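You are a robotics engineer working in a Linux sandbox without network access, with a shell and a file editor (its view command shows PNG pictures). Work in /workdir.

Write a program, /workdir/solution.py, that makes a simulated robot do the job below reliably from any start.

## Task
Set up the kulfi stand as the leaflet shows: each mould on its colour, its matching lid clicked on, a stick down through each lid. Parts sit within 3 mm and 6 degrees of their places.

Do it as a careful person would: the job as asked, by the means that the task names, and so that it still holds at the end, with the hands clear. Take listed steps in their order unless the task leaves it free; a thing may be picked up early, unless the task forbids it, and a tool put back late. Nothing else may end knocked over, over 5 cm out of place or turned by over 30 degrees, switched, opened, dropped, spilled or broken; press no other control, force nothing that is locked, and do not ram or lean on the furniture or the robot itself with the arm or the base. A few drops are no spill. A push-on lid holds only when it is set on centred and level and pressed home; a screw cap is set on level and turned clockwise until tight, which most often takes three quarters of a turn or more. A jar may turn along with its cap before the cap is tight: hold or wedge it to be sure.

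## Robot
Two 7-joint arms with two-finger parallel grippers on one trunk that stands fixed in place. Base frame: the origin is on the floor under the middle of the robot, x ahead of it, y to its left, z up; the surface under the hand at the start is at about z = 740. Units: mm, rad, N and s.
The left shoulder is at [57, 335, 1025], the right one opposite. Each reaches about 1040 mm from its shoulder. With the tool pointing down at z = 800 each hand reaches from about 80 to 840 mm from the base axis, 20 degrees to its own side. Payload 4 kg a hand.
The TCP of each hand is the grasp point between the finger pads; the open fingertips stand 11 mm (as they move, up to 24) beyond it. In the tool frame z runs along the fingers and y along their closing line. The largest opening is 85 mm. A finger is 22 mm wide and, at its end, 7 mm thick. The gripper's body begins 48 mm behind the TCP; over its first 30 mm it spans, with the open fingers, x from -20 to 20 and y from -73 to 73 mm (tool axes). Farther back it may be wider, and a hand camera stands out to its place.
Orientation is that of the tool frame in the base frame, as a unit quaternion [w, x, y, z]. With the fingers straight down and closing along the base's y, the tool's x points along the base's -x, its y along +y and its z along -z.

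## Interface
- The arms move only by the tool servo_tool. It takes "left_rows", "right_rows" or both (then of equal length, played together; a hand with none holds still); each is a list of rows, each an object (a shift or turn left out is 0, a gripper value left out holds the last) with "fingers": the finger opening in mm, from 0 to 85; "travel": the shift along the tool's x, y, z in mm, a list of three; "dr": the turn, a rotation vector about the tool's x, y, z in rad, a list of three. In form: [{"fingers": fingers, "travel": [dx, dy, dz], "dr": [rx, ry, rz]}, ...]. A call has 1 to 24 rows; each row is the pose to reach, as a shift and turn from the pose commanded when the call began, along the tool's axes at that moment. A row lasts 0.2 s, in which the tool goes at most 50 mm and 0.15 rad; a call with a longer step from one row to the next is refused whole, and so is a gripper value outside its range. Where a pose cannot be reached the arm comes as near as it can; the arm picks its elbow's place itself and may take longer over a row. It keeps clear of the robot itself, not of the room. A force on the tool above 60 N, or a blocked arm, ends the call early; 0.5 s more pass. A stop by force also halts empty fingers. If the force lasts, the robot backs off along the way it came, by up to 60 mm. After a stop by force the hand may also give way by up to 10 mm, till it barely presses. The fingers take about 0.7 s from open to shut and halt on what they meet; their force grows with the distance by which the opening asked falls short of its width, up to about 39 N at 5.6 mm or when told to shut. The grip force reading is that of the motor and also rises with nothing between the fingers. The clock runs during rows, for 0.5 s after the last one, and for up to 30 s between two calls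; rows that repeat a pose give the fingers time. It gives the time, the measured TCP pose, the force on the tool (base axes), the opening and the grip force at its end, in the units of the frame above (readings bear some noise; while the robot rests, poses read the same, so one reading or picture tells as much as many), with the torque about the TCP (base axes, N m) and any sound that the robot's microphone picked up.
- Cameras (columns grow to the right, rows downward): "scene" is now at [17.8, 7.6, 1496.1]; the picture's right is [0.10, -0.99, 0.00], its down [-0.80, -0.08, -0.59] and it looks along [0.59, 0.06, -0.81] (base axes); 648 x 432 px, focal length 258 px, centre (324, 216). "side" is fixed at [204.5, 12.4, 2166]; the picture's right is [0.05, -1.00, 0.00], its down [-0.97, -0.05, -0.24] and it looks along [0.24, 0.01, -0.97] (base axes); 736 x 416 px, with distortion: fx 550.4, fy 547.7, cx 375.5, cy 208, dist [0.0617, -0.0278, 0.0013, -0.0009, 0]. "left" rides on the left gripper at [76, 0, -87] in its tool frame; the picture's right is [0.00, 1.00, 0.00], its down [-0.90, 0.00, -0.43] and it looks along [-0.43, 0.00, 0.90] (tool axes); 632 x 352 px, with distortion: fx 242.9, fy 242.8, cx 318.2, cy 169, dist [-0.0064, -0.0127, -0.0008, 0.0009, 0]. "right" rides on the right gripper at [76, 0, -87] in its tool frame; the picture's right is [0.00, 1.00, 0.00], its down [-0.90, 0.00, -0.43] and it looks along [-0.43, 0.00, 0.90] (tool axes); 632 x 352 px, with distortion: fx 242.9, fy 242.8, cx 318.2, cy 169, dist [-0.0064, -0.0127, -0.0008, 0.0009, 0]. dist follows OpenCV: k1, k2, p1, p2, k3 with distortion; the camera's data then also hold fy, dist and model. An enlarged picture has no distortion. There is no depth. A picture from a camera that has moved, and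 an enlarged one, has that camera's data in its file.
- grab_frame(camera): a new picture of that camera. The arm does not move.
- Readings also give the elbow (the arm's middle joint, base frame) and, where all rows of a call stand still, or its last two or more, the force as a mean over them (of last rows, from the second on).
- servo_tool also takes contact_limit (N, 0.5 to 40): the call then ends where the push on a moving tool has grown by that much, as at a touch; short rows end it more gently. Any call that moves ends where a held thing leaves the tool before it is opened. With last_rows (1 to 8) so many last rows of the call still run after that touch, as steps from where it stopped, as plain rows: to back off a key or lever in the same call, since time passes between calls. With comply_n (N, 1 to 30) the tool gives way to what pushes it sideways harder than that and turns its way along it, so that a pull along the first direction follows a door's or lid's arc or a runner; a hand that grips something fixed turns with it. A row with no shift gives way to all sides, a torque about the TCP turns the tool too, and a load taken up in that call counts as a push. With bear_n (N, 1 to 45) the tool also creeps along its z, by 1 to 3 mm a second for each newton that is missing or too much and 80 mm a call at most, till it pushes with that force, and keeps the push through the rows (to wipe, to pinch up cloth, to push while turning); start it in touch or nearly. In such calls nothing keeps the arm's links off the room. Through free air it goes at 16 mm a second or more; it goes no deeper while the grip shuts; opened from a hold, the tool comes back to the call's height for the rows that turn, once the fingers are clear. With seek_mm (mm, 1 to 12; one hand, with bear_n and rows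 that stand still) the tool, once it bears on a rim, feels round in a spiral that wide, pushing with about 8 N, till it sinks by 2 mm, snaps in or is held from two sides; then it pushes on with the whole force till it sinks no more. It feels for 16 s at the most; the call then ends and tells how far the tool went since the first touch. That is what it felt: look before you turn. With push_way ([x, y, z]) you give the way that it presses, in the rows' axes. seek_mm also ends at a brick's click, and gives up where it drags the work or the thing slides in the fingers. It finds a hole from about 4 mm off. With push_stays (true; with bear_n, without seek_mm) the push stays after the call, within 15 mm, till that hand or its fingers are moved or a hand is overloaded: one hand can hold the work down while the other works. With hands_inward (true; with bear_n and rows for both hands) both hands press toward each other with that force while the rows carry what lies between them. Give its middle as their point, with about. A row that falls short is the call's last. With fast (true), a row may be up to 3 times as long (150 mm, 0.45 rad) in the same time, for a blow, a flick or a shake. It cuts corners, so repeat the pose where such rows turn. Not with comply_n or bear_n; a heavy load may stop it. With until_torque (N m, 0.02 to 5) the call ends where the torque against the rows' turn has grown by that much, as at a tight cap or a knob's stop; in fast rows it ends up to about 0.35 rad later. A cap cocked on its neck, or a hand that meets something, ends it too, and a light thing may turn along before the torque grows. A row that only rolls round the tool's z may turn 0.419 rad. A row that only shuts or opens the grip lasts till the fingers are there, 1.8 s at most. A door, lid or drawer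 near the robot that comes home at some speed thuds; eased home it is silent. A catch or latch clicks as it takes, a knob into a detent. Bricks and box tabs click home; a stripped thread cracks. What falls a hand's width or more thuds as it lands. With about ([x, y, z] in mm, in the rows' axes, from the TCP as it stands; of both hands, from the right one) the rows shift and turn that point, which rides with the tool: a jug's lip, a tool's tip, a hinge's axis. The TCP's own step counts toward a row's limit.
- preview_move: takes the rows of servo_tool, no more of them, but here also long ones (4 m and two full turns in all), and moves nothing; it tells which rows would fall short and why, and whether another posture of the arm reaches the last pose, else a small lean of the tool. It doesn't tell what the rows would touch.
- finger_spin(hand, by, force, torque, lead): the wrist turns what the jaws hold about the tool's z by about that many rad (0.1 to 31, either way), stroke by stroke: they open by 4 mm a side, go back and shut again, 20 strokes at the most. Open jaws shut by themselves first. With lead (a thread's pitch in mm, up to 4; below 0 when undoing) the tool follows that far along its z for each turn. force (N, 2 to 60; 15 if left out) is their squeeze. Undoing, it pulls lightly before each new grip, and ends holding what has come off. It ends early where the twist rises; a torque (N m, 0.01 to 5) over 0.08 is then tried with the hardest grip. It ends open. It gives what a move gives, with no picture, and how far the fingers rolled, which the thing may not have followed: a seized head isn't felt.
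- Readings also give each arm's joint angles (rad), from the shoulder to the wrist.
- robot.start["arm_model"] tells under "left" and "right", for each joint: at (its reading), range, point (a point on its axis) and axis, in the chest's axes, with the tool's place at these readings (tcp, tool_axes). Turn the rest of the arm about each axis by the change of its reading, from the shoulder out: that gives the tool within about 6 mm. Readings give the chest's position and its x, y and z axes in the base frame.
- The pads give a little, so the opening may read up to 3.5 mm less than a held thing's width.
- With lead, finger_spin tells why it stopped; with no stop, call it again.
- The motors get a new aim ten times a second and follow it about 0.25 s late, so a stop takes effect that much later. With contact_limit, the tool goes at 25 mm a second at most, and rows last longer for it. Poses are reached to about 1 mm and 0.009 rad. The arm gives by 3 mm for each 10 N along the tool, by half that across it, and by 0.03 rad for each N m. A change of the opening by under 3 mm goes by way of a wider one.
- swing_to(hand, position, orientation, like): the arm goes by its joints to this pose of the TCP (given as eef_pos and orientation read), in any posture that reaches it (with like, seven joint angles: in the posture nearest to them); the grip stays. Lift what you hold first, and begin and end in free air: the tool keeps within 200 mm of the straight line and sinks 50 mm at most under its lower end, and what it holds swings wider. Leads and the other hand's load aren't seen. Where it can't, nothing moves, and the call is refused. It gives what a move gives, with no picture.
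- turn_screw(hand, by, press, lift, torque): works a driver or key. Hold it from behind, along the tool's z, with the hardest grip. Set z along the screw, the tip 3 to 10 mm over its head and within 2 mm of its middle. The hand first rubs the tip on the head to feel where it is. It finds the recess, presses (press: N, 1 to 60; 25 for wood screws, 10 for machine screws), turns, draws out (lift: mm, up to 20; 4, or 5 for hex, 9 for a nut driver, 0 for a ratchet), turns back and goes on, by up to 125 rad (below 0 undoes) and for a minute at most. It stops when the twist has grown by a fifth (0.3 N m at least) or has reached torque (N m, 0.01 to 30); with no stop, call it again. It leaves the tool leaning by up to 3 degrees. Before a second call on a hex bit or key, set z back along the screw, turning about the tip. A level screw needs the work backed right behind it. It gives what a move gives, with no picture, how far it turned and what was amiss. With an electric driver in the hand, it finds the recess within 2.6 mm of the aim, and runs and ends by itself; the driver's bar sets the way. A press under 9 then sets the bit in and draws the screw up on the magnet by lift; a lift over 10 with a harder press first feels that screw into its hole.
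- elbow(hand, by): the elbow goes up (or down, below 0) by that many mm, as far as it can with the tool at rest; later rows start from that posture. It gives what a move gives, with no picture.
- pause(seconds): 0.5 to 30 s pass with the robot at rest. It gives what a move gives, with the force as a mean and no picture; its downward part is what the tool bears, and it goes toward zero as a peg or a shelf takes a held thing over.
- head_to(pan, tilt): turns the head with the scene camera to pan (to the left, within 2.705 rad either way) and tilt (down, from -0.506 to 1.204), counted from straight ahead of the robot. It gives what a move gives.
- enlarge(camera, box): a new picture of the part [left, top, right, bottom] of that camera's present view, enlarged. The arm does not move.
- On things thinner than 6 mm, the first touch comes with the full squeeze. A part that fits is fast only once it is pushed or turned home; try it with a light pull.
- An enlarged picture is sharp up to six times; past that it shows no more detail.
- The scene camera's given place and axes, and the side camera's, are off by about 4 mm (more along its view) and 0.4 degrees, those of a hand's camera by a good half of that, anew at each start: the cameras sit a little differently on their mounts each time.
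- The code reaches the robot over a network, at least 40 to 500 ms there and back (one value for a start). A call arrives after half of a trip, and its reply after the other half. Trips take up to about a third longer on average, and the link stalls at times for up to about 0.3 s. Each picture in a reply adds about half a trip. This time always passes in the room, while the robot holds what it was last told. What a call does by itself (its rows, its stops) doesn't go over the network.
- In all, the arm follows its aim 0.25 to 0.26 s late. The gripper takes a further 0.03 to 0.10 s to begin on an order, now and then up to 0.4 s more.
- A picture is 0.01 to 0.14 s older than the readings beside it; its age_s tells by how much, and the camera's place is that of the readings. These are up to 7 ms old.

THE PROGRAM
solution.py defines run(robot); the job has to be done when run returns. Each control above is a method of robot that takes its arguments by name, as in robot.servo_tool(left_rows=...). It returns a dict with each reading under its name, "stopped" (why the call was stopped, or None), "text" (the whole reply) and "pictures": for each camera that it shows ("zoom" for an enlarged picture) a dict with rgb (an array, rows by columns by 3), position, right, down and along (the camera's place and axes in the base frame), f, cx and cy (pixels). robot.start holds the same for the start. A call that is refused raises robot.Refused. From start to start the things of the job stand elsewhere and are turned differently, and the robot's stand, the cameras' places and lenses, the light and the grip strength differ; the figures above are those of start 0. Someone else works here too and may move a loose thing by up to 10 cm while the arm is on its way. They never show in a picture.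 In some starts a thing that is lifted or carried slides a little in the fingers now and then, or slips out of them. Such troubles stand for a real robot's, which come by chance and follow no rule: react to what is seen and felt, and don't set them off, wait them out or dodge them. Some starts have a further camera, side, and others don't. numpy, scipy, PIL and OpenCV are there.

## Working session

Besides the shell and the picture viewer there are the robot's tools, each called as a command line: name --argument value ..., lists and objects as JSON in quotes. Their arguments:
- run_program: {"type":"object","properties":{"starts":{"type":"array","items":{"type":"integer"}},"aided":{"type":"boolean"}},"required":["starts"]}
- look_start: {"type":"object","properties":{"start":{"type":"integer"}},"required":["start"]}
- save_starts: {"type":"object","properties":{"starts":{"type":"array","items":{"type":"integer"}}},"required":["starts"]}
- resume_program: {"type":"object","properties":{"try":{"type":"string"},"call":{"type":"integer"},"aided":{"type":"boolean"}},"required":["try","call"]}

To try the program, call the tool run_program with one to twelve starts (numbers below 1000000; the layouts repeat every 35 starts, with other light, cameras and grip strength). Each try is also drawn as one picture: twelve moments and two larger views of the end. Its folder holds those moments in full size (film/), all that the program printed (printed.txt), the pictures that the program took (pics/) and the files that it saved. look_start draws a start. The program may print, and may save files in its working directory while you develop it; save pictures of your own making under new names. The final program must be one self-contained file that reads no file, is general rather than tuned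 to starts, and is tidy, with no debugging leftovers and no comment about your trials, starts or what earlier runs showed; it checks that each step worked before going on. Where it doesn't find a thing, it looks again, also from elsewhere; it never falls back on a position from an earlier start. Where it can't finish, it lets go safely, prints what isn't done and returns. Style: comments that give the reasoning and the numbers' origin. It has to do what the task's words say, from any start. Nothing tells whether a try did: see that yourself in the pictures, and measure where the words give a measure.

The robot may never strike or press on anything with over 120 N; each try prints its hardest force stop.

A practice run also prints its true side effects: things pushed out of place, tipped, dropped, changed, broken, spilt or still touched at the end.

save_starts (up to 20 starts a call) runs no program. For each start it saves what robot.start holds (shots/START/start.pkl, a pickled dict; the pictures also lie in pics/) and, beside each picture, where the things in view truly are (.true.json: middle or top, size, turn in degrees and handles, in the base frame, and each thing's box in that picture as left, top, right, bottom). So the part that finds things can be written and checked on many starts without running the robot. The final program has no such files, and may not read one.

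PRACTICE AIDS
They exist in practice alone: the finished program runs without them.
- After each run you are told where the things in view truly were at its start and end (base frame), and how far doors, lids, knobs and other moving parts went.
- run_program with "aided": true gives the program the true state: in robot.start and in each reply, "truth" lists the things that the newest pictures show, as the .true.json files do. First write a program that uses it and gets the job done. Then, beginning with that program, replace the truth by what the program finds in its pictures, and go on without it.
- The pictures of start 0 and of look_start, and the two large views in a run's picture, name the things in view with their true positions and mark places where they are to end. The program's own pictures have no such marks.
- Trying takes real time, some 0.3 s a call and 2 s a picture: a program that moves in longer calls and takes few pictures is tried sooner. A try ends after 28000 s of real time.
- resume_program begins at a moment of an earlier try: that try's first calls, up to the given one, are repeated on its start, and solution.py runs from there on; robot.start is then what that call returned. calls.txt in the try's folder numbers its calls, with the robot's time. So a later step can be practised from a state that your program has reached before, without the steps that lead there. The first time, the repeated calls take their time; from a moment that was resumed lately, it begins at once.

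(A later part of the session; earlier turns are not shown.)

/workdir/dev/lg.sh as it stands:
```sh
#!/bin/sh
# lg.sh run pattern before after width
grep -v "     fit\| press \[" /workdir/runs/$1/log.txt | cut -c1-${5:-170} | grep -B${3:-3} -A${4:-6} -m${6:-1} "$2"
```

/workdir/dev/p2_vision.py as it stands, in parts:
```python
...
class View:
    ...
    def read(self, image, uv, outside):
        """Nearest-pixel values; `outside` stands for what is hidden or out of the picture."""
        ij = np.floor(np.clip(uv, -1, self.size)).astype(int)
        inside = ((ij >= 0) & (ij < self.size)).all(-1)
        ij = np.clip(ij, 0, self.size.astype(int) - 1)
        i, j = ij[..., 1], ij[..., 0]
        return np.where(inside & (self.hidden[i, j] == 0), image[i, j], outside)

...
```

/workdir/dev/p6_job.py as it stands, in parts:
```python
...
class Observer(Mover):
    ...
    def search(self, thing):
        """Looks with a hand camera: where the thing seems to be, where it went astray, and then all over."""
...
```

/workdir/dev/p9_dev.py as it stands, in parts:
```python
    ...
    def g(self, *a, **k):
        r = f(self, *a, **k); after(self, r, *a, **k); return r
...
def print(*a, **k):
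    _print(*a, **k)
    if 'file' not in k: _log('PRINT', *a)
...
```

run_program --starts '[70,71,72,73,74,75,82,83,84,85,86,87]'

```text
start 70: the program ran to its end; ended at 638 s after 450 calls; force stops 0; side effects: none; picture: runs/025_start70/film.png
truly, at the start (base frame, mm): kulfi stand middle [451.0, 3.0, 775.0], turned 174.0 degrees; white mould holder middle [624.0, 367.0, 754.0], turned 12.0 degrees; orange kulfi mould middle [713.0, 51.0, 782.0], turned 173.0 degrees; bamboo stick middle [532.0, 249.0, 817.0], turned -78.0 degrees; green kulfi mould middle [645.0, -367.0, 782.0], turned 161.0 degrees; bamboo stick middle [606.0, 265.0, 817.0], turned -78.0 degrees; pink kulfi mould middle [490.0, -129.0, 782.0], turned -41.0 degrees; bamboo stick middle [681.0, 280.0, 817.0], turned -78.0 degrees; blue kulfi mould middle [580.0, -166.0, 792.0], turned 9.0 degrees; bamboo stick middle [755.0, 296.0, 817.0], turned -78.0 degrees; orange mould lid middle [823.0, -264.0, 750.0], turned -80.0 degrees; green mould lid middle [441.0, -207.0, 759.0], turned -118.0 degrees; pink mould lid middle [708.0, -262.0, 760.0], turned 71.0 degrees; blue mould lid middle [420.0, -294.0, 750.0], turned 46.0 degrees; kulfi parts board middle [633.0, 323.0, 759.0], turned -78.0 degrees; kulfi parts board middle [607.0, -250.0, 749.0], turned -83.0 degrees
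truly, at the end (base frame, mm): kulfi stand middle [451.0, 3.0, 775.0], turned 174.0 degrees; white mould holder middle [451.0, 3.0, 801.0], turned -6.0 degrees; orange kulfi mould middle [544.0, -8.0, 794.0], turned 170.0 degrees; bamboo stick middle [543.0, -8.0, 823.0], turned -95.0 degrees; green kulfi mould middle [483.0, 0.0, 793.0], turned 166.0 degrees; bamboo stick middle [484.0, 1.0, 822.0], turned -82.0 degrees; pink kulfi mould middle [422.0, 7.0, 793.0], turned -40.0 degrees; bamboo stick middle [422.0, 7.0, 823.0], turned -73.0 degrees; blue kulfi mould middle [359.0, 14.0, 793.0], turned 4.0 degrees; bamboo stick middle [358.0, 15.0, 823.0], turned -76.0 degrees; orange mould lid middle [544.0, -8.0, 838.0], turned -76.0 degrees; green mould lid middle [483.0, 0.0, 838.0], turned -128.0 degrees; pink mould lid middle [422.0, 7.0, 838.0], turned 51.0 degrees; blue mould lid middle [359.0, 14.0, 838.0], turned 49.0 degrees
The kulfi stand is set up.
calls 450 pics 100 real 849 cpu 51

start 71: the program ran to its end; ended at 576 s after 406 calls; force stops 0; side effects: none; picture: runs/025_start71/film.png
truly, at the start (base frame, mm): kulfi stand middle [575.0, 0.0, 775.0], turned -90.0 degrees; white mould holder middle [605.0, 323.0, 754.0], turned 15.0 degrees; orange kulfi mould middle [471.0, -94.0, 782.0], turned 48.0 degrees; bamboo stick middle [519.0, 201.0, 817.0], turned -75.0 degrees; green kulfi mould middle [432.0, -321.0, 782.0], turned -48.0 degrees; bamboo stick middle [592.0, 220.0, 817.0], turned -75.0 degrees; pink kulfi mould middle [669.0, 81.0, 782.0], turned 6.0 degrees; bamboo stick middle [666.0, 239.0, 817.0], turned -76.0 degrees; blue kulfi mould middle [708.0, -82.0, 783.0], turned -107.0 degrees; bamboo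 stick middle [739.0, 258.0, 817.0], turned -75.0 degrees; orange mould lid middle [555.0, -418.0, 750.0], turned 121.0 degrees; green mould lid middle [727.0, -272.0, 760.0], turned -19.0 degrees; pink mould lid middle [815.0, -331.0, 750.0], turned 35.0 degrees; blue mould lid middle [654.0, -348.0, 760.0], turned 16.0 degrees; kulfi parts board middle [616.0, 280.0, 759.0], turned -75.0 degrees; kulfi parts board middle [615.0, -270.0, 749.0], turned -78.0 degrees
truly, at the end (base frame, mm): kulfi stand middle [575.0, 0.0, 775.0], turned -90.0 degrees; white mould holder middle [575.0, 0.0, 801.0], turned 90.0 degrees; orange kulfi mould middle [574.0, 92.0, 793.0], turned -4.0 degrees; bamboo stick middle [575.0, 93.0, 822.0], turned -122.0 degrees; green kulfi mould middle [576.0, 31.0, 793.0], turned -47.0 degrees; bamboo stick middle [576.0, 32.0, 822.0], turned -73.0 degrees; pink kulfi mould middle [575.0, -31.0, 793.0], turned 55.0 degrees; bamboo stick middle [576.0, -30.0, 822.0], turned -131.0 degrees; blue kulfi mould middle [575.0, -93.0, 793.0], turned -55.0 degrees; bamboo stick middle [575.0, -94.0, 822.0], turned -140.0 degrees; orange mould lid middle [574.0, 92.0, 838.0], turned 121.0 degrees; green mould lid middle [576.0, 31.0, 838.0], turned -15.0 degrees; pink mould lid middle [575.0, -31.0, 838.0], turned 101.0 degrees; blue mould lid middle [575.0, -93.0, 838.0], turned -23.0 degrees
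The kulfi stand is set up.
calls 406 pics 98 real 771 cpu 39

start 72: the program ran to its end; ended at 625 s after 421 calls; force stops 0; side effects: none; picture: runs/025_start72/film.png
truly, at the start (base frame, mm): kulfi stand middle [452.0, 26.0, 775.0], turned -20.0 degrees; white mould holder middle [600.0, 316.0, 754.0], turned 15.0 degrees; orange kulfi mould middle [395.0, -368.0, 782.0], turned 63.0 degrees; bamboo stick middle [514.0, 193.0, 817.0], turned -75.0 degrees; green kulfi mould middle [396.0, -285.0, 782.0], turned -37.0 degrees; bamboo stick middle [587.0, 212.0, 817.0], turned -75.0 degrees; pink kulfi mould middle [661.0, -385.0, 782.0], turned 88.0 degrees; bamboo stick middle [661.0, 231.0, 817.0], turned -75.0 degrees; blue kulfi mould middle [673.0, -97.0, 783.0], turned 27.0 degrees; bamboo stick middle [734.0, 250.0, 817.0], turned -75.0 degrees; orange mould lid middle [402.0, -137.0, 750.0], turned -77.0 degrees; green mould lid middle [543.0, -167.0, 756.0], turned 60.0 degrees; pink mould lid middle [819.0, -300.0, 750.0], turned -99.0 degrees; blue mould lid middle [498.0, -434.0, 750.0], turned -2.0 degrees; kulfi parts board middle [611.0, 272.0, 759.0], turned -75.0 degrees; kulfi parts board middle [594.0, -273.0, 749.0], turned -82.0 degrees
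truly, at the end (base frame, mm): kulfi stand middle [452.0, 26.0, 775.0], turned -20.0 degrees; white mould holder middle [452.0, 26.0, 801.0], turned -21.0 degrees; orange kulfi mould middle [365.0, 59.0, 793.0], turned 71.0 degrees; bamboo stick middle [365.0, 60.0, 822.0], turned -81.0 degrees; green kulfi mould middle [423.0, 37.0, 793.0], turned -41.0 degrees; bamboo stick middle [422.0, 36.0, 823.0], turned -79.0 degrees; pink kulfi mould middle [482.0, 15.0, 793.0], turned -1.0 degrees; bamboo stick middle [482.0, 16.0, 822.0], turned -77.0 degrees; blue kulfi mould middle [540.0, -6.0, 793.0], turned 29.0 degrees; bamboo stick middle [541.0, -7.0, 822.0], turned -76.0 degrees; orange mould lid middle [365.0, 59.0, 838.0], turned -77.0 degrees; green mould lid middle [423.0, 37.0, 838.0], turned 91.0 degrees; pink mould lid middle [482.0, 15.0, 838.0], turned -98.0 degrees; blue mould lid middle [540.0, -6.0, 838.0], turned 0.0 degrees
The pink mould is not where it was.
The kulfi stand is set up.
calls 421 pics 106 real 834 cpu 52

start 73: the program ran to its end; ended at 759 s after 463 calls; force stops 0; side effects: none; picture: runs/025_start73/film.png
truly, at the start (base frame, mm): kulfi stand middle [575.0, 50.0, 775.0], turned -90.0 degrees; white mould holder middle [603.0, 369.0, 754.0], turned 13.0 degrees; orange kulfi mould middle [523.0, -182.0, 792.0], turned 168.0 degrees; bamboo stick middle [513.0, 249.0, 817.0], turned -77.0 degrees; green kulfi mould middle [431.0, -48.0, 782.0], turned 152.0 degrees; bamboo stick middle [587.0, 266.0, 817.0], turned -77.0 degrees; pink kulfi mould middle [672.0, 64.0, 782.0], turned 77.0 degrees; bamboo stick middle [661.0, 283.0, 817.0], turned -77.0 degrees; blue kulfi mould middle [581.0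, -384.0, 782.0], turned -46.0 degrees; bamboo stick middle [735.0, 299.0, 817.0], turned -77.0 degrees; orange mould lid middle [777.0, -242.0, 758.0], turned 58.0 degrees; green mould lid middle [653.0, -101.0, 755.0], turned 90.0 degrees; pink mould lid middle [487.0, -336.0, 760.0], turned 141.0 degrees; blue mould lid middle [714.0, -334.0, 750.0], turned -29.0 degrees; kulfi parts board middle [603.0, -239.0, 749.0], turned -72.0 degrees; kulfi parts board middle [613.0, 325.0, 759.0], turned -77.0 degrees
truly, at the end (base frame, mm): kulfi stand middle [575.0, 50.0, 775.0], turned -90.0 degrees; white mould holder middle [575.0, 50.0, 801.0], turned 90.0 degrees; orange kulfi mould middle [576.0, 142.0, 793.0], turned 152.0 degrees; bamboo stick middle [575.0, 142.0, 822.0], turned -76.0 degrees; green kulfi mould middle [574.0, 80.0, 793.0], turned 148.0 degrees; bamboo stick middle [574.0, 81.0, 822.0], turned -143.0 degrees; pink kulfi mould middle [574.0, 19.0, 793.0], turned 43.0 degrees; bamboo stick middle [573.0, 18.0, 823.0], turned -73.0 degrees; blue kulfi mould middle [575.0, -43.0, 793.0], turned -37.0 degrees; bamboo stick middle [574.0, -44.0, 822.0], turned -143.0 degrees; orange mould lid middle [576.0, 142.0, 838.0], turned 99.0 degrees; green mould lid middle [574.0, 80.0, 838.0], turned 21.0 degrees; pink mould lid middle [574.0, 19.0, 838.0], turned 134.0 degrees; blue mould lid middle [575.0, -43.0, 838.0], turned -29.0 degrees
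The pink mould is not where it was.
The kulfi stand is set up.
calls 463 pics 108 real 979 cpu 73

start 74: the program ran to its end; ended at 628 s after 484 calls; force stops 0; side effects: none; picture: runs/025_start74/film.png
truly, at the start (base frame, mm): kulfi stand middle [575.0, 50.0, 775.0], turned -90.0 degrees; white mould holder middle [605.0, 376.0, 754.0], turned 14.0 degrees; orange kulfi mould middle [669.0, 58.0, 782.0], turned -142.0 degrees; bamboo stick middle [518.0, 254.0, 817.0], turned -76.0 degrees; green kulfi mould middle [405.0, -40.0, 782.0], turned -107.0 degrees; bamboo stick middle [591.0, 273.0, 817.0], turned -76.0 degrees; pink kulfi mould middle [536.0, -190.0, 792.0], turned 125.0 degrees; bamboo stick middle [665.0, 291.0, 817.0], turned -76.0 degrees; blue kulfi mould middle [411.0, -202.0, 757.0], turned 105.0 degrees; bamboo stick middle [739.0, 310.0, 817.0], turned -76.0 degrees; orange mould lid middle [568.0, -294.0, 760.0], turned -159.0 degrees; green mould lid middle [726.0, -385.0, 750.0], turned -138.0 degrees; pink mould lid middle [478.0, -338.0, 760.0], turned 29.0 degrees; blue mould lid middle [683.0, -50.0, 750.0], turned 3.0 degrees; kulfi parts board middle [616.0, 333.0, 759.0], turned -76.0 degrees; kulfi parts board middle [618.0, -255.0, 749.0], turned -82.0 degrees
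truly, at the end (base frame, mm): kulfi stand middle [575.0, 50.0, 775.0], turned -90.0 degrees; white mould holder middle [575.0, 50.0, 801.0], turned 90.0 degrees; orange kulfi mould middle [574.0, 143.0, 793.0], turned 160.0 degrees; bamboo stick middle [573.0, 143.0, 822.0], turned -79.0 degrees; green kulfi mould middle [575.0, 82.0, 793.0], turned -109.0 degrees; bamboo stick middle [576.0, 82.0, 822.0], turned -140.0 degrees; pink kulfi mould middle [574.0, 19.0, 793.0], turned 156.0 degrees; bamboo stick middle [574.0, 19.0, 822.0], turned -77.0 degrees; blue kulfi mould middle [575.0, -42.0, 793.0], turned 49.0 degrees; bamboo stick middle [575.0, -42.0, 822.0], turned -43.0 degrees; orange mould lid middle [574.0, 143.0, 838.0], turned -108.0 degrees; green mould lid middle [575.0, 82.0, 838.0], turned -164.0 degrees; pink mould lid middle [574.0, 19.0, 838.0], turned 85.0 degrees; blue mould lid middle [575.0, -42.0, 838.0], turned 60.0 degrees
The kulfi stand is set up.
calls 484 pics 104 real 828 cpu 40

start 75: the program ran to its end; ended at 659 s after 462 calls; force stops 0; side effects: none; picture: runs/025_start75/film.png
truly, at the start (base frame, mm): kulfi stand middle [542.0, 100.0, 775.0], turned 4.0 degrees; white mould holder middle [699.0, 364.0, 754.0], turned 13.0 degrees; orange kulfi mould middle [508.0, -187.0, 782.0], turned -35.0 degrees; bamboo stick middle [610.0, 244.0, 817.0], turned -77.0 degrees; green kulfi mould middle [626.0, -271.0, 792.0], turned 60.0 degrees; bamboo stick middle [684.0, 261.0, 817.0], turned -77.0 degrees; pink kulfi mould middle [727.0, -340.0, 782.0], turned 31.0 degrees; bamboo stick middle [758.0, 278.0, 817.0], turned -77.0 degrees; blue kulfi mould middle [710.0, -219.0, 792.0], turned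 8.0 degrees; bamboo stick middle [832.0, 296.0, 817.0], turned -77.0 degrees; orange mould lid middle [636.0, -344.0, 758.0], turned 64.0 degrees; green mould lid middle [869.0, -265.0, 760.0], turned 97.0 degrees; pink mould lid middle [656.0, -44.0, 750.0], turned 80.0 degrees; blue mould lid middle [550.0, -335.0, 756.0], turned 5.0 degrees; kulfi parts board middle [709.0, 320.0, 759.0], turned -77.0 degrees; kulfi parts board middle [708.0, -232.0, 749.0], turned -81.0 degrees
truly, at the end (base frame, mm): kulfi stand middle [542.0, 100.0, 775.0], turned 4.0 degrees; white mould holder middle [543.0, 101.0, 801.0], turned 4.0 degrees; orange kulfi mould middle [449.0, 95.0, 793.0], turned -28.0 degrees; bamboo stick middle [450.0, 94.0, 822.0], turned -80.0 degrees; green kulfi mould middle [512.0, 99.0, 793.0], turned 61.0 degrees; bamboo stick middle [512.0, 99.0, 822.0], turned -78.0 degrees; pink kulfi mould middle [573.0, 104.0, 793.0], turned 42.0 degrees; bamboo stick middle [574.0, 103.0, 822.0], turned -73.0 degrees; blue kulfi mould middle [635.0, 107.0, 793.0], turned 41.0 degrees; bamboo stick middle [635.0, 106.0, 822.0], turned 167.0 degrees; orange mould lid middle [449.0, 95.0, 838.0], turned 47.0 degrees; green mould lid middle [512.0, 99.0, 838.0], turned 79.0 degrees; pink mould lid middle [573.0, 104.0, 838.0], turned 82.0 degrees; blue mould lid middle [635.0, 107.0, 838.0], turned 150.0 degrees
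The pink lid is not where it was.
The kulfi stand is set up.
calls 462 pics 106 real 881 cpu 63

start 82: the program ran to its end; ended at 1072 s after 616 calls; force stops 0; side effects: none; picture: runs/025_start82/film.png
truly, at the start (base frame, mm): kulfi stand middle [587.0, 84.0, 775.0], turned -172.0 degrees; white mould holder middle [621.0, 372.0, 754.0], turned 12.0 degrees; orange kulfi mould middle [686.0, -69.0, 782.0], turned -18.0 degrees; bamboo stick middle [529.0, 254.0, 817.0], turned -78.0 degrees; green kulfi mould middle [544.0, -37.0, 782.0], turned -16.0 degrees; bamboo stick middle [603.0, 270.0, 817.0], turned -78.0 degrees; pink kulfi mould middle [427.0, -37.0, 783.0], turned 164.0 degrees; bamboo stick middle [677.0, 285.0, 817.0], turned -78.0 degrees; blue kulfi mould middle [387.0, -322.0, 783.0], turned 150.0 degrees; bamboo stick middle [752.0, 300.0, 817.0], turned -78.0 degrees; orange mould lid middle [392.0, -171.0, 750.0], turned 135.0 degrees; green mould lid middle [653.0, -381.0, 750.0], turned -13.0 degrees; pink mould lid middle [485.0, -380.0, 750.0], turned 109.0 degrees; blue mould lid middle [507.0, -140.0, 750.0], turned 85.0 degrees; kulfi parts board middle [630.0, 328.0, 759.0], turned -78.0 degrees; kulfi parts board middle [581.0, -252.0, 749.0], turned -86.0 degrees
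truly, at the end (base frame, mm): kulfi stand middle [587.0, 84.0, 775.0], turned -172.0 degrees; white mould holder middle [586.0, 84.0, 801.0], turned 8.0 degrees; orange kulfi mould middle [678.0, 97.0, 793.0], turned -19.0 degrees; bamboo stick middle [677.0, 97.0, 822.0], turned -78.0 degrees; green kulfi mould middle [617.0, 88.0, 793.0], turned -23.0 degrees; bamboo stick middle [617.0, 88.0, 822.0], turned -80.0 degrees; pink kulfi mould middle [555.0, 80.0, 793.0], turned 165.0 degrees; bamboo stick middle [556.0, 80.0, 822.0], turned -71.0 degrees; blue kulfi mould middle [494.0, 71.0, 793.0], turned 150.0 degrees; bamboo stick middle [493.0, 71.0, 822.0], turned -76.0 degrees; orange mould lid middle [678.0, 97.0, 838.0], turned 151.0 degrees; green mould lid middle [617.0, 88.0, 838.0], turned 47.0 degrees; pink mould lid middle [555.0, 80.0, 838.0], turned 54.0 degrees; blue mould lid middle [494.0, 71.0, 838.0], turned 25.0 degrees
The blue mould is not in its seat.
The blue mould is not to be seen.
The blue mould is not to be seen.
Not done: blue mould.
calls 616 pics 156 real 1154 cpu 60

start 83: the program ran to its end; ended at 875 s after 493 calls; force stops 0; side effects: none; picture: runs/025_start83/film.png
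truly, at the start (base frame, mm): kulfi stand middle [625.0, 100.0, 775.0], turned -90.0 degrees; white mould holder middle [664.0, 419.0, 754.0], turned 11.0 degrees; orange kulfi mould middle [576.0, -349.0, 782.0], turned -107.0 degrees; bamboo stick middle [571.0, 302.0, 817.0], turned -79.0 degrees; green kulfi mould middle [456.0, -33.0, 782.0], turned 17.0 degrees; bamboo stick middle [645.0, 316.0, 817.0], turned -79.0 degrees; pink kulfi mould middle [487.0, -112.0, 757.0], turned -156.0 degrees; bamboo stick middle [720.0, 331.0, 817.0], turned -79.0 degrees; blue kulfi mould middle [757.0, 67.0, 782.0], turned -157.0 degrees; bamboo stick middle [794.0, 345.0, 817.0], turned -79.0 degrees; orange mould lid middle [732.0, -90.0, 760.0], turned -56.0 degrees; green mould lid middle [815.0, -218.0, 760.0], turned 140.0 degrees; pink mould lid middle [729.0, -331.0, 750.0], turned -83.0 degrees; blue mould lid middle [504.0, -240.0, 758.0], turned -22.0 degrees; kulfi parts board middle [663.0, -201.0, 749.0], turned -74.0 degrees; kulfi parts board middle [673.0, 375.0, 759.0], turned -79.0 degrees
truly, at the end (base frame, mm): kulfi stand middle [625.0, 100.0, 775.0], turned -90.0 degrees; white mould holder middle [624.0, 100.0, 801.0], turned 90.0 degrees; orange kulfi mould middle [623.0, 193.0, 793.0], turned 167.0 degrees; bamboo stick middle [623.0, 194.0, 822.0], turned -144.0 degrees; green kulfi mould middle [625.0, 130.0, 793.0], turned 148.0 degrees; bamboo stick middle [624.0, 131.0, 822.0], turned -76.0 degrees; pink kulfi mould middle [625.0, 69.0, 793.0], turned -154.0 degrees; bamboo stick middle [624.0, 69.0, 822.0], turned -7.0 degrees; blue kulfi mould middle [624.0, 7.0, 793.0], turned 153.0 degrees; bamboo stick middle [623.0, 7.0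, 822.0], turned -146.0 degrees; orange mould lid middle [623.0, 193.0, 838.0], turned -71.0 degrees; green mould lid middle [625.0, 130.0, 838.0], turned -147.0 degrees; pink mould lid middle [625.0, 69.0, 838.0], turned -88.0 degrees; blue mould lid middle [624.0, 7.0, 838.0], turned -117.0 degrees
The green mould has been moved.
The kulfi stand is set up.
calls 493 pics 111 real 1049 cpu 79

start 84: the program ran to its end; ended at 564 s after 388 calls; force stops 0; side effects: none; picture: runs/025_start84/film.png
truly, at the start (base frame, mm): kulfi stand middle [491.0, -10.0, 775.0], turned -34.0 degrees; white mould holder middle [662.0, 321.0, 754.0], turned 14.0 degrees; orange kulfi mould middle [466.0, -340.0, 782.0], turned 150.0 degrees; bamboo stick middle [574.0, 200.0, 817.0], turned -76.0 degrees; green kulfi mould middle [555.0, -438.0, 782.0], turned -76.0 degrees; bamboo stick middle [648.0, 218.0, 817.0], turned -76.0 degrees; pink kulfi mould middle [731.0, -67.0, 782.0], turned 98.0 degrees; bamboo stick middle [722.0, 236.0, 817.0], turned -76.0 degrees; blue kulfi mould middle [708.0, -430.0, 783.0], turned 161.0 degrees; bamboo stick middle [795.0, 254.0, 817.0], turned -76.0 degrees; orange mould lid middle [626.0, -342.0, 760.0], turned -85.0 degrees; green mould lid middle [829.0, -397.0, 750.0], turned 126.0 degrees; pink mould lid middle [464.0, -232.0, 750.0], turned 149.0 degrees; blue mould lid middle [737.0, -285.0, 760.0], turned -57.0 degrees; kulfi parts board middle [672.0, 277.0, 759.0], turned -76.0 degrees; kulfi parts board middle [661.0, -294.0, 749.0], turned -85.0 degrees
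truly, at the end (base frame, mm): kulfi stand middle [491.0, -10.0, 775.0], turned -34.0 degrees; white mould holder middle [490.0, -9.0, 801.0], turned -34.0 degrees; orange kulfi mould middle [413.0, 43.0, 793.0], turned 154.0 degrees; bamboo stick middle [413.0, 43.0, 822.0], turned -80.0 degrees; green kulfi mould middle [465.0, 8.0, 793.0], turned -76.0 degrees; bamboo stick middle [465.0, 7.0, 822.0], turned -81.0 degrees; pink kulfi mould middle [515.0, -27.0, 793.0], turned 94.0 degrees; bamboo stick middle [515.0, -28.0, 822.0], turned -78.0 degrees; blue kulfi mould middle [568.0, -61.0, 793.0], turned 162.0 degrees; bamboo stick middle [567.0, -62.0, 822.0], turned -91.0 degrees; orange mould lid middle [413.0, 43.0, 838.0], turned -91.0 degrees; green mould lid middle [465.0, 8.0, 838.0], turned 136.0 degrees; pink mould lid middle [515.0, -27.0, 838.0], turned 153.0 degrees; blue mould lid middle [568.0, -61.0, 838.0], turned -44.0 degrees
The kulfi stand is set up.
calls 388 pics 98 real 767 cpu 40

start 85: the program ran to its end; ended at 672 s after 511 calls; force stops 0; side effects: none; picture: runs/025_start85/film.png
truly, at the start (base frame, mm): kulfi stand middle [553.0, 39.0, 775.0], turned 12.0 degrees; white mould holder middle [630.0, 317.0, 754.0], turned 9.0 degrees; orange kulfi mould middle [835.0, -289.0, 782.0], turned -130.0 degrees; bamboo stick middle [534.0, 203.0, 817.0], turned -81.0 degrees; green kulfi mould middle [473.0, -213.0, 792.0], turned -30.0 degrees; bamboo stick middle [609.0, 215.0, 817.0], turned -81.0 degrees; pink kulfi mould middle [441.0, -106.0, 783.0], turned 132.0 degrees; bamboo stick middle [684.0, 227.0, 817.0], turned -81.0 degrees; blue kulfi mould middle [405.0, -245.0, 783.0], turned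 -90.0 degrees; bamboo stick middle [758.0, 240.0, 817.0], turned -81.0 degrees; orange mould lid middle [699.0, -85.0, 750.0], turned -43.0 degrees; green mould lid middle [676.0, -378.0, 750.0], turned -57.0 degrees; pink mould lid middle [571.0, -405.0, 750.0], turned 30.0 degrees; blue mould lid middle [514.0, -124.0, 750.0], turned -172.0 degrees; kulfi parts board middle [615.0, -270.0, 749.0], turned -78.0 degrees; kulfi parts board middle [638.0, 272.0, 759.0], turned -81.0 degrees
truly, at the end (base frame, mm): kulfi stand middle [553.0, 39.0, 775.0], turned 12.0 degrees; white mould holder middle [552.0, 38.0, 801.0], turned 12.0 degrees; orange kulfi mould middle [462.0, 19.0, 793.0], turned -114.0 degrees; bamboo stick middle [462.0, 18.0, 823.0], turned -88.0 degrees; green kulfi mould middle [521.0, 32.0, 793.0], turned -21.0 degrees; bamboo stick middle [522.0, 32.0, 822.0], turned -80.0 degrees; pink kulfi mould middle [583.0, 45.0, 793.0], turned 129.0 degrees; bamboo stick middle [582.0, 45.0, 822.0], turned -80.0 degrees; blue kulfi mould middle [644.0, 57.0, 793.0], turned -61.0 degrees; bamboo stick middle [644.0, 58.0, 823.0], turned -81.0 degrees; orange mould lid middle [462.0, 19.0, 838.0], turned -37.0 degrees; green mould lid middle [521.0, 32.0, 838.0], turned 13.0 degrees; pink mould lid middle [583.0, 45.0, 838.0], turned 86.0 degrees; blue mould lid middle [644.0, 57.0, 838.0], turned -121.0 degrees
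The left arm was stopped: stopped in row 1 (left hand): the held thing left the tool; the commanded pose is now the measured one.
The kulfi stand is set up.
calls 511 pics 107 real 878 cpu 44

start 86: the program ran to its end; ended at 667 s after 480 calls; force stops 0; side effects: none; picture: runs/025_start86/film.png
truly, at the start (base frame, mm): kulfi stand middle [575.0, 150.0, 775.0], turned -90.0 degrees; white mould holder middle [605.0, 476.0, 754.0], turned 12.0 degrees; orange kulfi mould middle [437.0, 134.0, 782.0], turned -73.0 degrees; bamboo stick middle [514.0, 357.0, 817.0], turned -78.0 degrees; green kulfi mould middle [707.0, 91.0, 782.0], turned -24.0 degrees; bamboo stick middle [588.0, 373.0, 817.0], turned -78.0 degrees; pink kulfi mould middle [445.0, -20.0, 757.0], turned -169.0 degrees; bamboo stick middle [663.0, 389.0, 817.0], turned -78.0 degrees; blue kulfi mould middle [707.0, 25.0, 782.0], turned 88.0 degrees; bamboo stick middle [737.0, 405.0, 817.0], turned -78.0 degrees; orange mould lid middle [645.0, -126.0, 760.0], turned 64.0 degrees; green mould lid middle [779.0, -192.0, 756.0], turned -105.0 degrees; pink mould lid middle [831.0, -109.0, 750.0], turned -11.0 degrees; blue mould lid middle [553.0, -265.0, 750.0], turned 174.0 degrees; kulfi parts board middle [615.0, 432.0, 759.0], turned -78.0 degrees; kulfi parts board middle [615.0, -120.0, 749.0], turned -78.0 degrees
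truly, at the end (base frame, mm): kulfi stand middle [575.0, 150.0, 775.0], turned -90.0 degrees; white mould holder middle [574.0, 150.0, 801.0], turned 90.0 degrees; orange kulfi mould middle [573.0, 243.0, 793.0], turned -71.0 degrees; bamboo stick middle [573.0, 242.0, 822.0], turned -76.0 degrees; green kulfi mould middle [575.0, 181.0, 793.0], turned -34.0 degrees; bamboo stick middle [575.0, 180.0, 822.0], turned -156.0 degrees; pink kulfi mould middle [574.0, 118.0, 793.0], turned 105.0 degrees; bamboo stick middle [573.0, 119.0, 823.0], turned -73.0 degrees; blue kulfi mould middle [574.0, 56.0, 793.0], turned 55.0 degrees; bamboo stick middle [574.0, 56.0, 822.0], turned -37.0 degrees; orange mould lid middle [573.0, 243.0, 838.0], turned 85.0 degrees; green mould lid middle [575.0, 181.0, 838.0], turned -19.0 degrees; pink mould lid middle [574.0, 118.0, 838.0], turned 14.0 degrees; blue mould lid middle [574.0, 56.0, 838.0], turned 174.0 degrees; kulfi parts board middle [615.0, 433.0, 759.0], turned -78.0 degrees
The orange lid is not where it was.
The kulfi stand is set up.
calls 480 pics 108 real 865 cpu 58

start 87: the program ran to its end; ended at 700 s after 520 calls; force stops 0; side effects: none; picture: runs/025_start87/film.png
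truly, at the start (base frame, mm): kulfi stand middle [625.0, 0.0, 775.0], turned -90.0 degrees; white mould holder middle [666.0, 322.0, 754.0], turned 11.0 degrees; orange kulfi mould middle [591.0, -433.0, 782.0], turned 106.0 degrees; bamboo stick middle [573.0, 205.0, 817.0], turned -79.0 degrees; green kulfi mould middle [537.0, 14.0, 782.0], turned -98.0 degrees; bamboo stick middle [647.0, 220.0, 817.0], turned -79.0 degrees; pink kulfi mould middle [711.0, -268.0, 792.0], turned -71.0 degrees; bamboo stick middle [722.0, 235.0, 817.0], turned -79.0 degrees; blue kulfi mould middle [452.0, -71.0, 783.0], turned -52.0 degrees; bamboo stick middle [796.0, 250.0, 817.0], turned -79.0 degrees; orange mould lid middle [492.0, -351.0, 750.0], turned -180.0 degrees; green mould lid middle [874.0, -257.0, 750.0], turned 65.0 degrees; pink mould lid middle [445.0, -147.0, 750.0], turned 106.0 degrees; blue mould lid middle [679.0, -374.0, 757.0], turned -19.0 degrees; kulfi parts board middle [674.0, 278.0, 759.0], turned -79.0 degrees; kulfi parts board middle [665.0, -270.0, 749.0], turned -78.0 degrees
truly, at the end (base frame, mm): kulfi stand middle [625.0, 0.0, 775.0], turned -90.0 degrees; white mould holder middle [624.0, 0.0, 801.0], turned 90.0 degrees; orange kulfi mould middle [624.0, 92.0, 793.0], turned -164.0 degrees; bamboo stick middle [624.0, 93.0, 823.0], turned -81.0 degrees; green kulfi mould middle [625.0, 31.0, 793.0], turned -96.0 degrees; bamboo stick middle [625.0, 30.0, 822.0], turned -142.0 degrees; pink kulfi mould middle [625.0, -31.0, 793.0], turned -19.0 degrees; bamboo stick middle [624.0, -31.0, 822.0], turned -136.0 degrees; blue kulfi mould middle [624.0, -93.0, 793.0], turned -47.0 degrees; bamboo stick middle [624.0, -94.0, 822.0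], turned -28.0 degrees; orange mould lid middle [624.0, 92.0, 838.0], turned -132.0 degrees; green mould lid middle [625.0, 31.0, 838.0], turned 75.0 degrees; pink mould lid middle [625.0, -31.0, 838.0], turned 106.0 degrees; blue mould lid middle [624.0, -93.0, 838.0], turned -42.0 degrees
The pink mould is not where it was.
The kulfi stand is set up.
calls 520 pics 114 real 919 cpu 55
```

```bash
cd /workdir/dev; grep -n "blue mould\|PRINT\|STAND" ../runs/025_start82/log.txt | grep -v "SURVEY\|stick for" | cut -c1-170 | head -60
```

```text
1:[8 t11] STAND MOVED [578.8  84.8 750.7] -171.91 6
63:[108 t193]     fit 108 blue mould [ 387.1 -322.3  782.2] d [ 0.9 -2.1 -0.2] tilt 0.2 sup 0.99 fill 0.99 n 163
66:[108 t193]   seen blue mould [ 387.1 -322.3  782.2] tilt 0 
67:[111 t196]     fit 111 blue mould [ 387.1 -322.5  782.2] d [-0.  -0.3 -0. ] tilt 0.3 sup 0.99 fill 0.94 n 162
72:[115 t204] FETCHED blue mould right lean -0 cost 0.0 [-0.   0.   9.5] 
73:[122 t214]     fit 122 blue mould [494.   70.2 860. ] d [ 0.1  0.  -1.1] tilt 1.1 sup 0.87 fill 0.97 n 127
79:[130 t228]     fit 130 blue mould [495.3  70.5 794. ] d [ 0.4 -0.4  1. ] tilt 0.3 sup 0.96 fill 1.00 n 108
80:[130 t228] JUDGED 1 blue mould True [ 1.3 -0.   0.8] tilt 0.3 
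177:[285 t470]     fit 285 blue mould [495.5  71.6 793.8] d [ 0.2  1.2 -0.2] tilt 0.2 sup 0.92 fill 1.00 n 119
292:[460 t746]     fit 456 blue mould [497.4  74.1 793.2] d [ 1.9  2.5 -0.6] tilt 1.1 sup 0.60 fill 0.60 n 20
293:[460 t746] JUDGED 2 blue mould True [ 3.3  3.6 -0. ] tilt 1.1 
310:[464 t757]     fit 464 blue mould [497.4  74.1 793.2] d [0. 0. 0.] tilt 1.1 sup 0.00 fill 0.00 n 0
311:[464 t757]   seen blue mould [497.4  74.1 793.2] tilt 1 
313:[470 t773]     fit 467 blue mould [497.4  74.1 793.2] d [0. 0. 0.] tilt 1.1 sup 0.00 fill 0.00 n 0
314:[470 t773] JUDGED 2 blue mould False [ 3.3  3.6 -0. ] tilt 1.1 
315:[470 t773] PRINT The blue mould is not in its seat.
317:[483 t798]     fit 480 blue mould [494.1  70.5 793.2] d [0. 0. 0.] tilt 0.0 sup 0.00 fill 0.00 n 0
318:[488 t808]     fit 485 blue mould [498.   67.8 779.5] d [  4.   -2.7 -13.7] tilt 8.3 sup 0.69 fill 1.00 n 16
319:[497 t827]     fit 493 blue mould [494.1  70.5 793.2] d [0. 0. 0.] tilt 0.0 sup 0.00 fill 0.00 n 0
320:[503 t839]     fit 500 blue mould [494.1  70.5 793.2] d [0. 0. 0.] tilt 0.0 sup 0.00 fill 0.00 n 0
321:[509 t851]     fit 506 blue mould [490.9  68.9 793.3] d [-3.2 -1.7  0.1] tilt 5.6 sup 0.83 fill 1.00 n 6
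322:[516 t865]     fit 512 blue mould [493.6  70.5 793.1] d [-0.5  0.  -0.1] tilt 0.8 sup 0.88 fill 1.00 n 8
323:[524 t883]     fit 520 blue mould [492.9  70.  793.4] d [-1.2 -0.5  0.2] tilt 0.7 sup 1.00 fill 1.00 n 1
324:[529 t894]     fit 526 blue mould [494.1  70.5 793.2] d [0. 0. 0.] tilt 0.0 sup 0.00 fill 0.00 n 0
325:[534 t906]     fit 531 blue mould [494.1  70.5 793.2] d [0. 0. 0.] tilt 0.0 sup 0.00 fill 0.00 n 0
326:[539 t918]     fit 536 blue mould [494.1  70.5 793.2] d [0. 0. 0.] tilt 0.0 sup 0.00 fill 0.00 n 0
327:[539 t918] PRINT The blue mould is not to be seen.
329:[550 t938]     fit 547 blue mould [494.1  70.5 793.2] d [0. 0. 0.] tilt 0.0 sup 0.00 fill 0.00 n 0
330:[555 t948]     fit 552 blue mould [498.1  61.9 788.1] d [ 4.  -8.6 -5.1] tilt 5.0 sup 0.36 fill 1.00 n 33
331:[563 t965]     fit 559 blue mould [494.1  70.5 793.2] d [0. 0. 0.] tilt 0.0 sup 0.00 fill 0.00 n 0
332:[568 t978]     fit 565 blue mould [494.1  70.5 793.2] d [0. 0. 0.] tilt 0.0 sup 0.00 fill 0.00 n 0
333:[574 t990]     fit 570 blue mould [494.2  70.6 793.2] d [ 0.2  0.1 -0. ] tilt 0.9 sup 0.75 fill 1.00 n 8
334:[581 t1004]     fit 577 blue mould [492.9  70.5 793. ] d [-1.1 -0.  -0.2] tilt 0.4 sup 1.00 fill 1.00 n 9
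335:[588 t1021]     fit 585 blue mould [493.1  76.5 805. ] d [-1.   6.  11.8] tilt 20.5 sup 0.37 fill 0.97 n 122
336:[595 t1034]     fit 591 blue mould [494.1  70.5 793.2] d [0. 0. 0.] tilt 0.0 sup 0.00 fill 0.00 n 0
337:[602 t1048]     fit 598 blue mould [494.1  70.5 793.2] d [0. 0. 0.] tilt 0.0 sup 0.00 fill 0.00 n 0
338:[608 t1061]     fit 605 blue mould [494.1  70.5 793.2] d [0. 0. 0.] tilt 0.0 sup 0.00 fill 0.00 n 0
339:[608 t1061] PRINT The blue mould is not to be seen.
341:[616 t1072] PRINT Not done: blue mould.
```

```bash
cd /workdir/dev; cat > t25.py <<'E'
import glob,re,numpy as np,collections
R=collections.defaultdict(list)
for d in sorted(glob.glob('../runs/02[0145]_*')):
    L=open(d+'/log.txt').read().splitlines()
    for i,l in enumerate(L):
        m=re.search(r'JUDGED (\d) (.*?) (True|False) \[(.*?)\] tilt (\S+)',l)
        if not m: continue
        k='stick' if 'stick' in m[2] else m[2].split()[-1]; off=np.array(m[4].split(),float)
        fin=m[1]=='2' and any('JUDGED' in x and x.split(']')[0]==l.split(']')[0] and x!=l for x in L[max(0,i-4):i+5])
        n=re.search(r'n (\d+)$',L[i-1])
        R[k,m[1],fin].append((np.linalg.norm(off),m[3]=='True',int(n[1]) if n else -1))
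        if m[1]=='2' and (not fin or (m[3]=='True' and np.linalg.norm(off)>2.8)): print(d[8:],l[:120],'FIN' if fin else '',n and n[1])
for k,v in sorted(R.items()):
    v=np.array(v); g=v[v[:,1]>0]
    print(k,len(v),'good',len(g),'off pct',np.percentile(g[:,0],[50,90,100]).round(1),'n',np.percentile(v[:,2],[0,10,50]))
E
python3 t25.py
```

```text
020_start14 [85 t166] JUDGED 2 holder True [ 0.6  1.2 -0.5] tilt 1.0  ERR [ 0.6  0.3 -0.5] tilt 0  777
020_start14 [173 t309] JUDGED 2 orange mould True [-0.4  1.2 -1.4] tilt 0.9  ERR [-0.4  0.4 -1.2] tilt 0  213
020_start15 [170 t270] JUDGED 2 green mould True [ 1.2 -1.1 -0.6] tilt 0.3  ERR [ 0.2 -0.1 -0.4] tilt 0  212
020_start15 [698 t1012] JUDGED 2 stick for the green mould True [-0.7  2.  -3.7] tilt 0.3  ERR [-0.8 -1.6 -3.2] tilt 0 FIN 99
020_start15 [738 t1075] JUDGED 2 stick for the green mould True [-0.5  1.9 -2.7] tilt 0.2  ERR [ 0.4 -0.7 -3.2] tilt 1 FIN 100
020_start15 [775 t1136] JUDGED 2 stick for the green mould True [ 0.6  1.3 -3.3] tilt 0.5  ERR [-0.5 -0.4 -3.8] tilt 1 FIN 100
020_start17 [114 t221] JUDGED 2 blue mould True [ 1.2  2.2 -1.4] tilt 2.0  ERR [ 0.1  0.9 -1.2] tilt 0  213
020_start17 [149 t286] JUDGED 2 green mould True [ 0.1 -2.2 -0.3] tilt 0.2  ERR [ 0.1 -1.6 -0.1] tilt 0  215
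020_start17 [751 t1409] JUDGED 2 stick for the blue mould True [-0.1 -0.8 -2.1] tilt 0.4  ERR [ 0.8 -1.2 -2.6] tilt 1  102
020_start3 [66 t130] JUDGED 2 holder True [ 0.8  0.3 -0.6] tilt 0.0  ERR [ 1.1 -0.9 -0.6] tilt 0  766
020_start3 [618 t1026] JUDGED 2 stick for the green mould True [ 0.7 -2.  -3. ] tilt 0.5  ERR [ 0.  -2.2 -2.5] tilt 0 FIN 99
020_start3 [646 t1072] JUDGED 2 stick for the green mould True [ 0.7 -1.9 -2.1] tilt 0.3  ERR [ 0.1 -1.1 -1.6] tilt 0 FIN 99
020_start5 [112 t197] JUDGED 2 orange mould True [-1.   1.8 -0.2] tilt 1.2  ERR [1.5 1.3 0. ] tilt 0  213
021_start14 [290 t519] JUDGED 2 blue mould True [ 1.2 -0.7 -1.1] tilt 0.7  ERR [ 0.   0.9 -0.9] tilt 0  212
021_start4 [220 t343] JUDGED 2 blue mould True [ 0.2 -0.6 -1.7] tilt 1.9  ERR [-0.7  1.1 -2.5] tilt 0  211
021_start4 [573 t823] JUDGED 2 stick for the blue mould True [ 1.  -1.3  0. ] tilt 0.6  ERR [ 1.1  1.4 -0.6] tilt 0  102
024_start41 [369 t579] JUDGED 2 green lid True [ 1.1  1.7 -1.2] tilt 0.2  ERR [ 0.5  0.5 -1.5] tilt 0  341
024_start42 [463 t608] JUDGED 2 stick for the blue mould True [0.4 0.5 0. ] tilt 0.9  ERR [-0.2 -0.4 -1.4] tilt 1  104
024_start44 [407 t559] JUDGED 2 stick for the blue mould True [-0.6 -0.9  0. ] tilt 0.2  ERR [ 0.1 -0.8 -1. ] tilt 0  100
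024_start44 [419 t584] JUDGED 2 stick for the blue mould True [ 0.3 -0.6  0. ] tilt 0.4  ERR [ 1.1 -0.5 -0.6] tilt 0  106
024_start45 [222 t331] JUDGED 2 green mould True [-0.   1.1  0. ] tilt 0.4  ERR [ 0.9  0.8 -0.8] tilt 1  215
024_start46 [240 t350] JUDGED 2 pink lid True [-0.1 -2.4 -0.7] tilt 0.3  ERR [ 0.4 -0.9 -1. ] tilt 0  340
025_start70 [412 t577] JUDGED 2 stick for the pink mould True [0.  0.5 0. ] tilt 3.3   101
025_start74 [111 t170] JUDGED 2 blue mould True [ 1.4 -2.2 -0.3] tilt 1.1   215
025_start82 [460 t746] JUDGED 2 blue mould True [ 3.3  3.6 -0. ] tilt 1.1  FIN 20
025_start82 [470 t773] JUDGED 2 blue mould False [ 3.3  3.6 -0. ] tilt 1.1   0
025_start83 [484 t853] JUDGED 2 stick for the blue mould True [ 0.2 -0.8  0. ] tilt 1.5   103
025_start86 [357 t504] JUDGED 2 pink lid True [-1.1 -1.3 -0.2] tilt 0.4   341
025_start87 [383 t506] JUDGED 2 green lid True [-0.5 -1.9 -1.4] tilt 1.2   340
('holder', '1', False) 31 good 31 off pct [1.1 1.4 1.8] n [384. 387. 389.]
('holder', '2', False) 2 good 2 off pct [1.2 1.4 1.4] n [766.  767.1 771.5]
('holder', '2', True) 34 good 34 off pct [1.2 1.6 1.9] n [289.  296.8 319. ]
('lid', '1', False) 132 good 132 off pct [0.9 1.6 2.5] n [137. 165. 170.]
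('lid', '2', False) 4 good 4 off pct [2.4 2.5 2.5] n [340.  340.  340.5]
('lid', '2', True) 136 good 136 off pct [1.2 1.9 2.4] n [269.  291.5 303. ]
('mould', '1', False) 133 good 133 off pct [1.2 1.8 2.7] n [ 60. 105. 109.]
('mould', '2', False) 10 good 9 off pct [1.9 2.7 2.9] n [  0.  189.9 213. ]
('mould', '2', True) 136 good 1 off pct [4.9 4.9 4.9] n [0. 0. 0.]
('stick', '1', False) 128 good 124 off pct [1.2 2.2 6.7] n [46. 50. 51.]
('stick', '2', False) 7 good 7 off pct [0.8 1.9 2.2] n [100.  100.6 102. ]
('stick', '2', True) 136 good 134 off pct [1.2 2.  4.3] n [ 78. 100. 102.]
```

```bash
cd /workdir/dev; ./lg.sh 024_start46 "JUDGED 2 pink lid" 8 12 150; echo; ./lg.sh 025_start74 "JUDGED 2 blue mould" 3 10 150; echo; ./lg.sh 020_start17 "JUDGED 2 blue mould" 1 9 150;  ./lg.sh 020_start17 "JUDGED 2 green mould" 1 9 150
```

```text
[216 t319]   in hand [-4.6  0.5 17.5] lean -3.7 -0.2  ERR [ 1.  -0.5 -0.4] tilt 0
[221 t324]   settle err [ 0.6 -0.3  0.2] [-0.  -0.2  0. ]
[222 t326]   sink to 847.9 at 852.1 touched True F [-0.3 -0.3  0.4]
[224 t328]   settle err [-0.1 -0.   1.4] [-0.  -0.1  0. ]
[229 t333]   !! servo_tool None snap [ 328.5  559.7 1059.2] [458.2 -15.7 850.7]
[231 t335]   pressed True [-0.4 -0.1  0.1] [-0.2  0.   0.9]
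[232 t337]   grip 60.26 -> 60.9 F [-0.3  0.6 -0.5]
[235 t339] JUDGED 1 pink lid True [ 0.3 -2.3 -0. ] tilt 0.1  ERR [ 0.8 -0.8 -0.3] tilt 0
[240 t350] JUDGED 2 pink lid True [-0.1 -2.4 -0.7] tilt 0.3  ERR [ 0.4 -0.9 -1. ] tilt 0
[245 t362]   seen pink lid [454.9 -20.2 833. ] tilt 0  ERR [ 0.9 -1.2 -0.5] tilt 0
[248 t365]   last look [ 0.1 -0.  -0. ]
[249 t366]   settle err [-0.2 -0.4 -0.1] [-0.2 -0.2  0.2]
[250 t368]   sink to 850.1 at 848.7 touched False F [ 0.5 -0.5  0. ]
[251 t370]   grip 0 -> 50.4 F [-0.3  0.3 -0.2]
[252 t371]   settle err [-0.2 -0.1  0.2] [0. 0. 0.]
[253 t373]   grip 60.26 -> 60.4 F [0.8 0.  0. ]
[256 t375] JUDGED 1 pink lid True [-0.4  0.3 -0.1] tilt 0.2  ERR [ 1.1 -0.3 -0.4] tilt 0
[262 t390]   seen blue lid [ 566.1 -283.8  755.7] tilt 0  ERR [ 1.1 -0.8  0.2] tilt 0
[265 t396]   last look [-0.2  0.   0. ]
[266 t397]   settle err [0.  0.5 0.1] [-0.1 -0.3  0.2]
[267 t398]   sink to 772.9 at 772.8 touched False F [ 0.  -0.2  0.6]

[96 t150]   sink to 835.8 at 838.6 touched True F [ 0.4  0.1 -0.3]
[97 t151]   grip 52.8 -> 53.2 F [ 0.   0.3 -0.6]
[103 t157] JUDGED 1 blue mould True [ 1.7 -1.8 -0.7] tilt 0.4 
[111 t170] JUDGED 2 blue mould True [ 1.4 -2.2 -0.3] tilt 1.1 
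[117 t181]   seen green mould [404.4 -39.3 782.2] tilt 0 
[120 t183]   last look [ 0.2  0.1 -0. ]
[122 t185]   settle err [0.2 0.6 0.3] [0.2 0.3 0.1]
[123 t187]   sink to 827.9 at 827.3 touched False F [0.6 0.2 0.7]
[124 t189]   grip 0 -> 43.7 F [ 0.2  0.  -0.8]
[125 t190] FETCHED green mould left lean -0 cost 0.0 [-0.5  0.   8. ] 
[132 t198]   in hand [-1.  -0.7  9. ] lean 0.3 0.3 
[137 t202]   settle err [-0.   0.4  1.2] [0.2 0.  0.1]
[138 t206]   sink to 836.2 at 838.8 touched True F [ 0.3 -0.5 -0.3]
[139 t208]   grip 52.8 -> 53.0 F [ 0.5 -0.3 -0.9]

[108 t208] JUDGED 1 blue mould True [2.  1.  0.6] tilt 0.4  ERR [ 0.9 -0.4  0.8] tilt 0
[114 t221] JUDGED 2 blue mould True [ 1.2  2.2 -1.4] tilt 2.0  ERR [ 0.1  0.9 -1.2] tilt 0
[119 t233]   seen green mould [537.6  13.5 782.1] tilt 0  ERR [ 0.6 -0.5  0.1] tilt 0
[122 t238]   last look [0.1 0.2 0. ]
[124 t241]   settle err [-0.6 -0.1  0.8] [-0.   0.2  0. ]
[125 t244]   sink to 827.8 at 827.7 touched False F [-0.9 -0.2 -0.3]
[126 t246]   grip 0 -> 42.7 F [ 0.2 -0.9  0.4]
[128 t248] FETCHED green mould left lean -0 cost 0.1 [1.3 0.  8.5] 
[132 t253]   in hand [ 1.  -0.2  9.1] lean 0.2 -0.2  ERR [ 0.3 -0.1 -0.9] tilt 0
[139 t263]   settle err [ 0.4 -0.7  0. ] [0.2 0.2 0. ]
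[140 t268]   sink to 836.4 at 839.5 touched True F [-0.7  0.6  1.1]
[144 t273] JUDGED 1 green mould True [ 1.2 -2.3  0.5] tilt 0.3  ERR [ 1.2 -1.7  0.6] tilt 0
[149 t286] JUDGED 2 green mould True [ 0.1 -2.2 -0.3] tilt 0.2  ERR [ 0.1 -1.6 -0.1] tilt 0
[156 t300]   seen pink mould [ 711.7 -268.2  792.5] tilt 0  ERR [ 0.7 -0.2  0.5] tilt 0
[160 t306]   last look [ 0.3  0.2 -0. ]
[160 t306]   settle err [ 0.6 -0.3  0.1] [-0.2  0.1 -0.2]
[161 t309]   sink to 838.2 at 837.0 touched False F [-1.7 -0.1 -1. ]
[162 t311]   grip 0 -> 42.9 F [ 0.7 -1.1  2.7]
[164 t314] FETCHED pink mould right lean -5 cost 0.3 [-1.5  0.   7.3] 
[172 t326]   in hand [-2.2 -0.8  8.9] lean -4.7 -0.2  ERR [ 1.  -0.1 -0.8] tilt 1
[176 t332]   settle err [ 0.1  0.2 -1. ] [-0.2 -0.1  0.1]
[177 t336]   sink to 836.3 at 838.8 touched False F [0.4 0.3 2. ]
```

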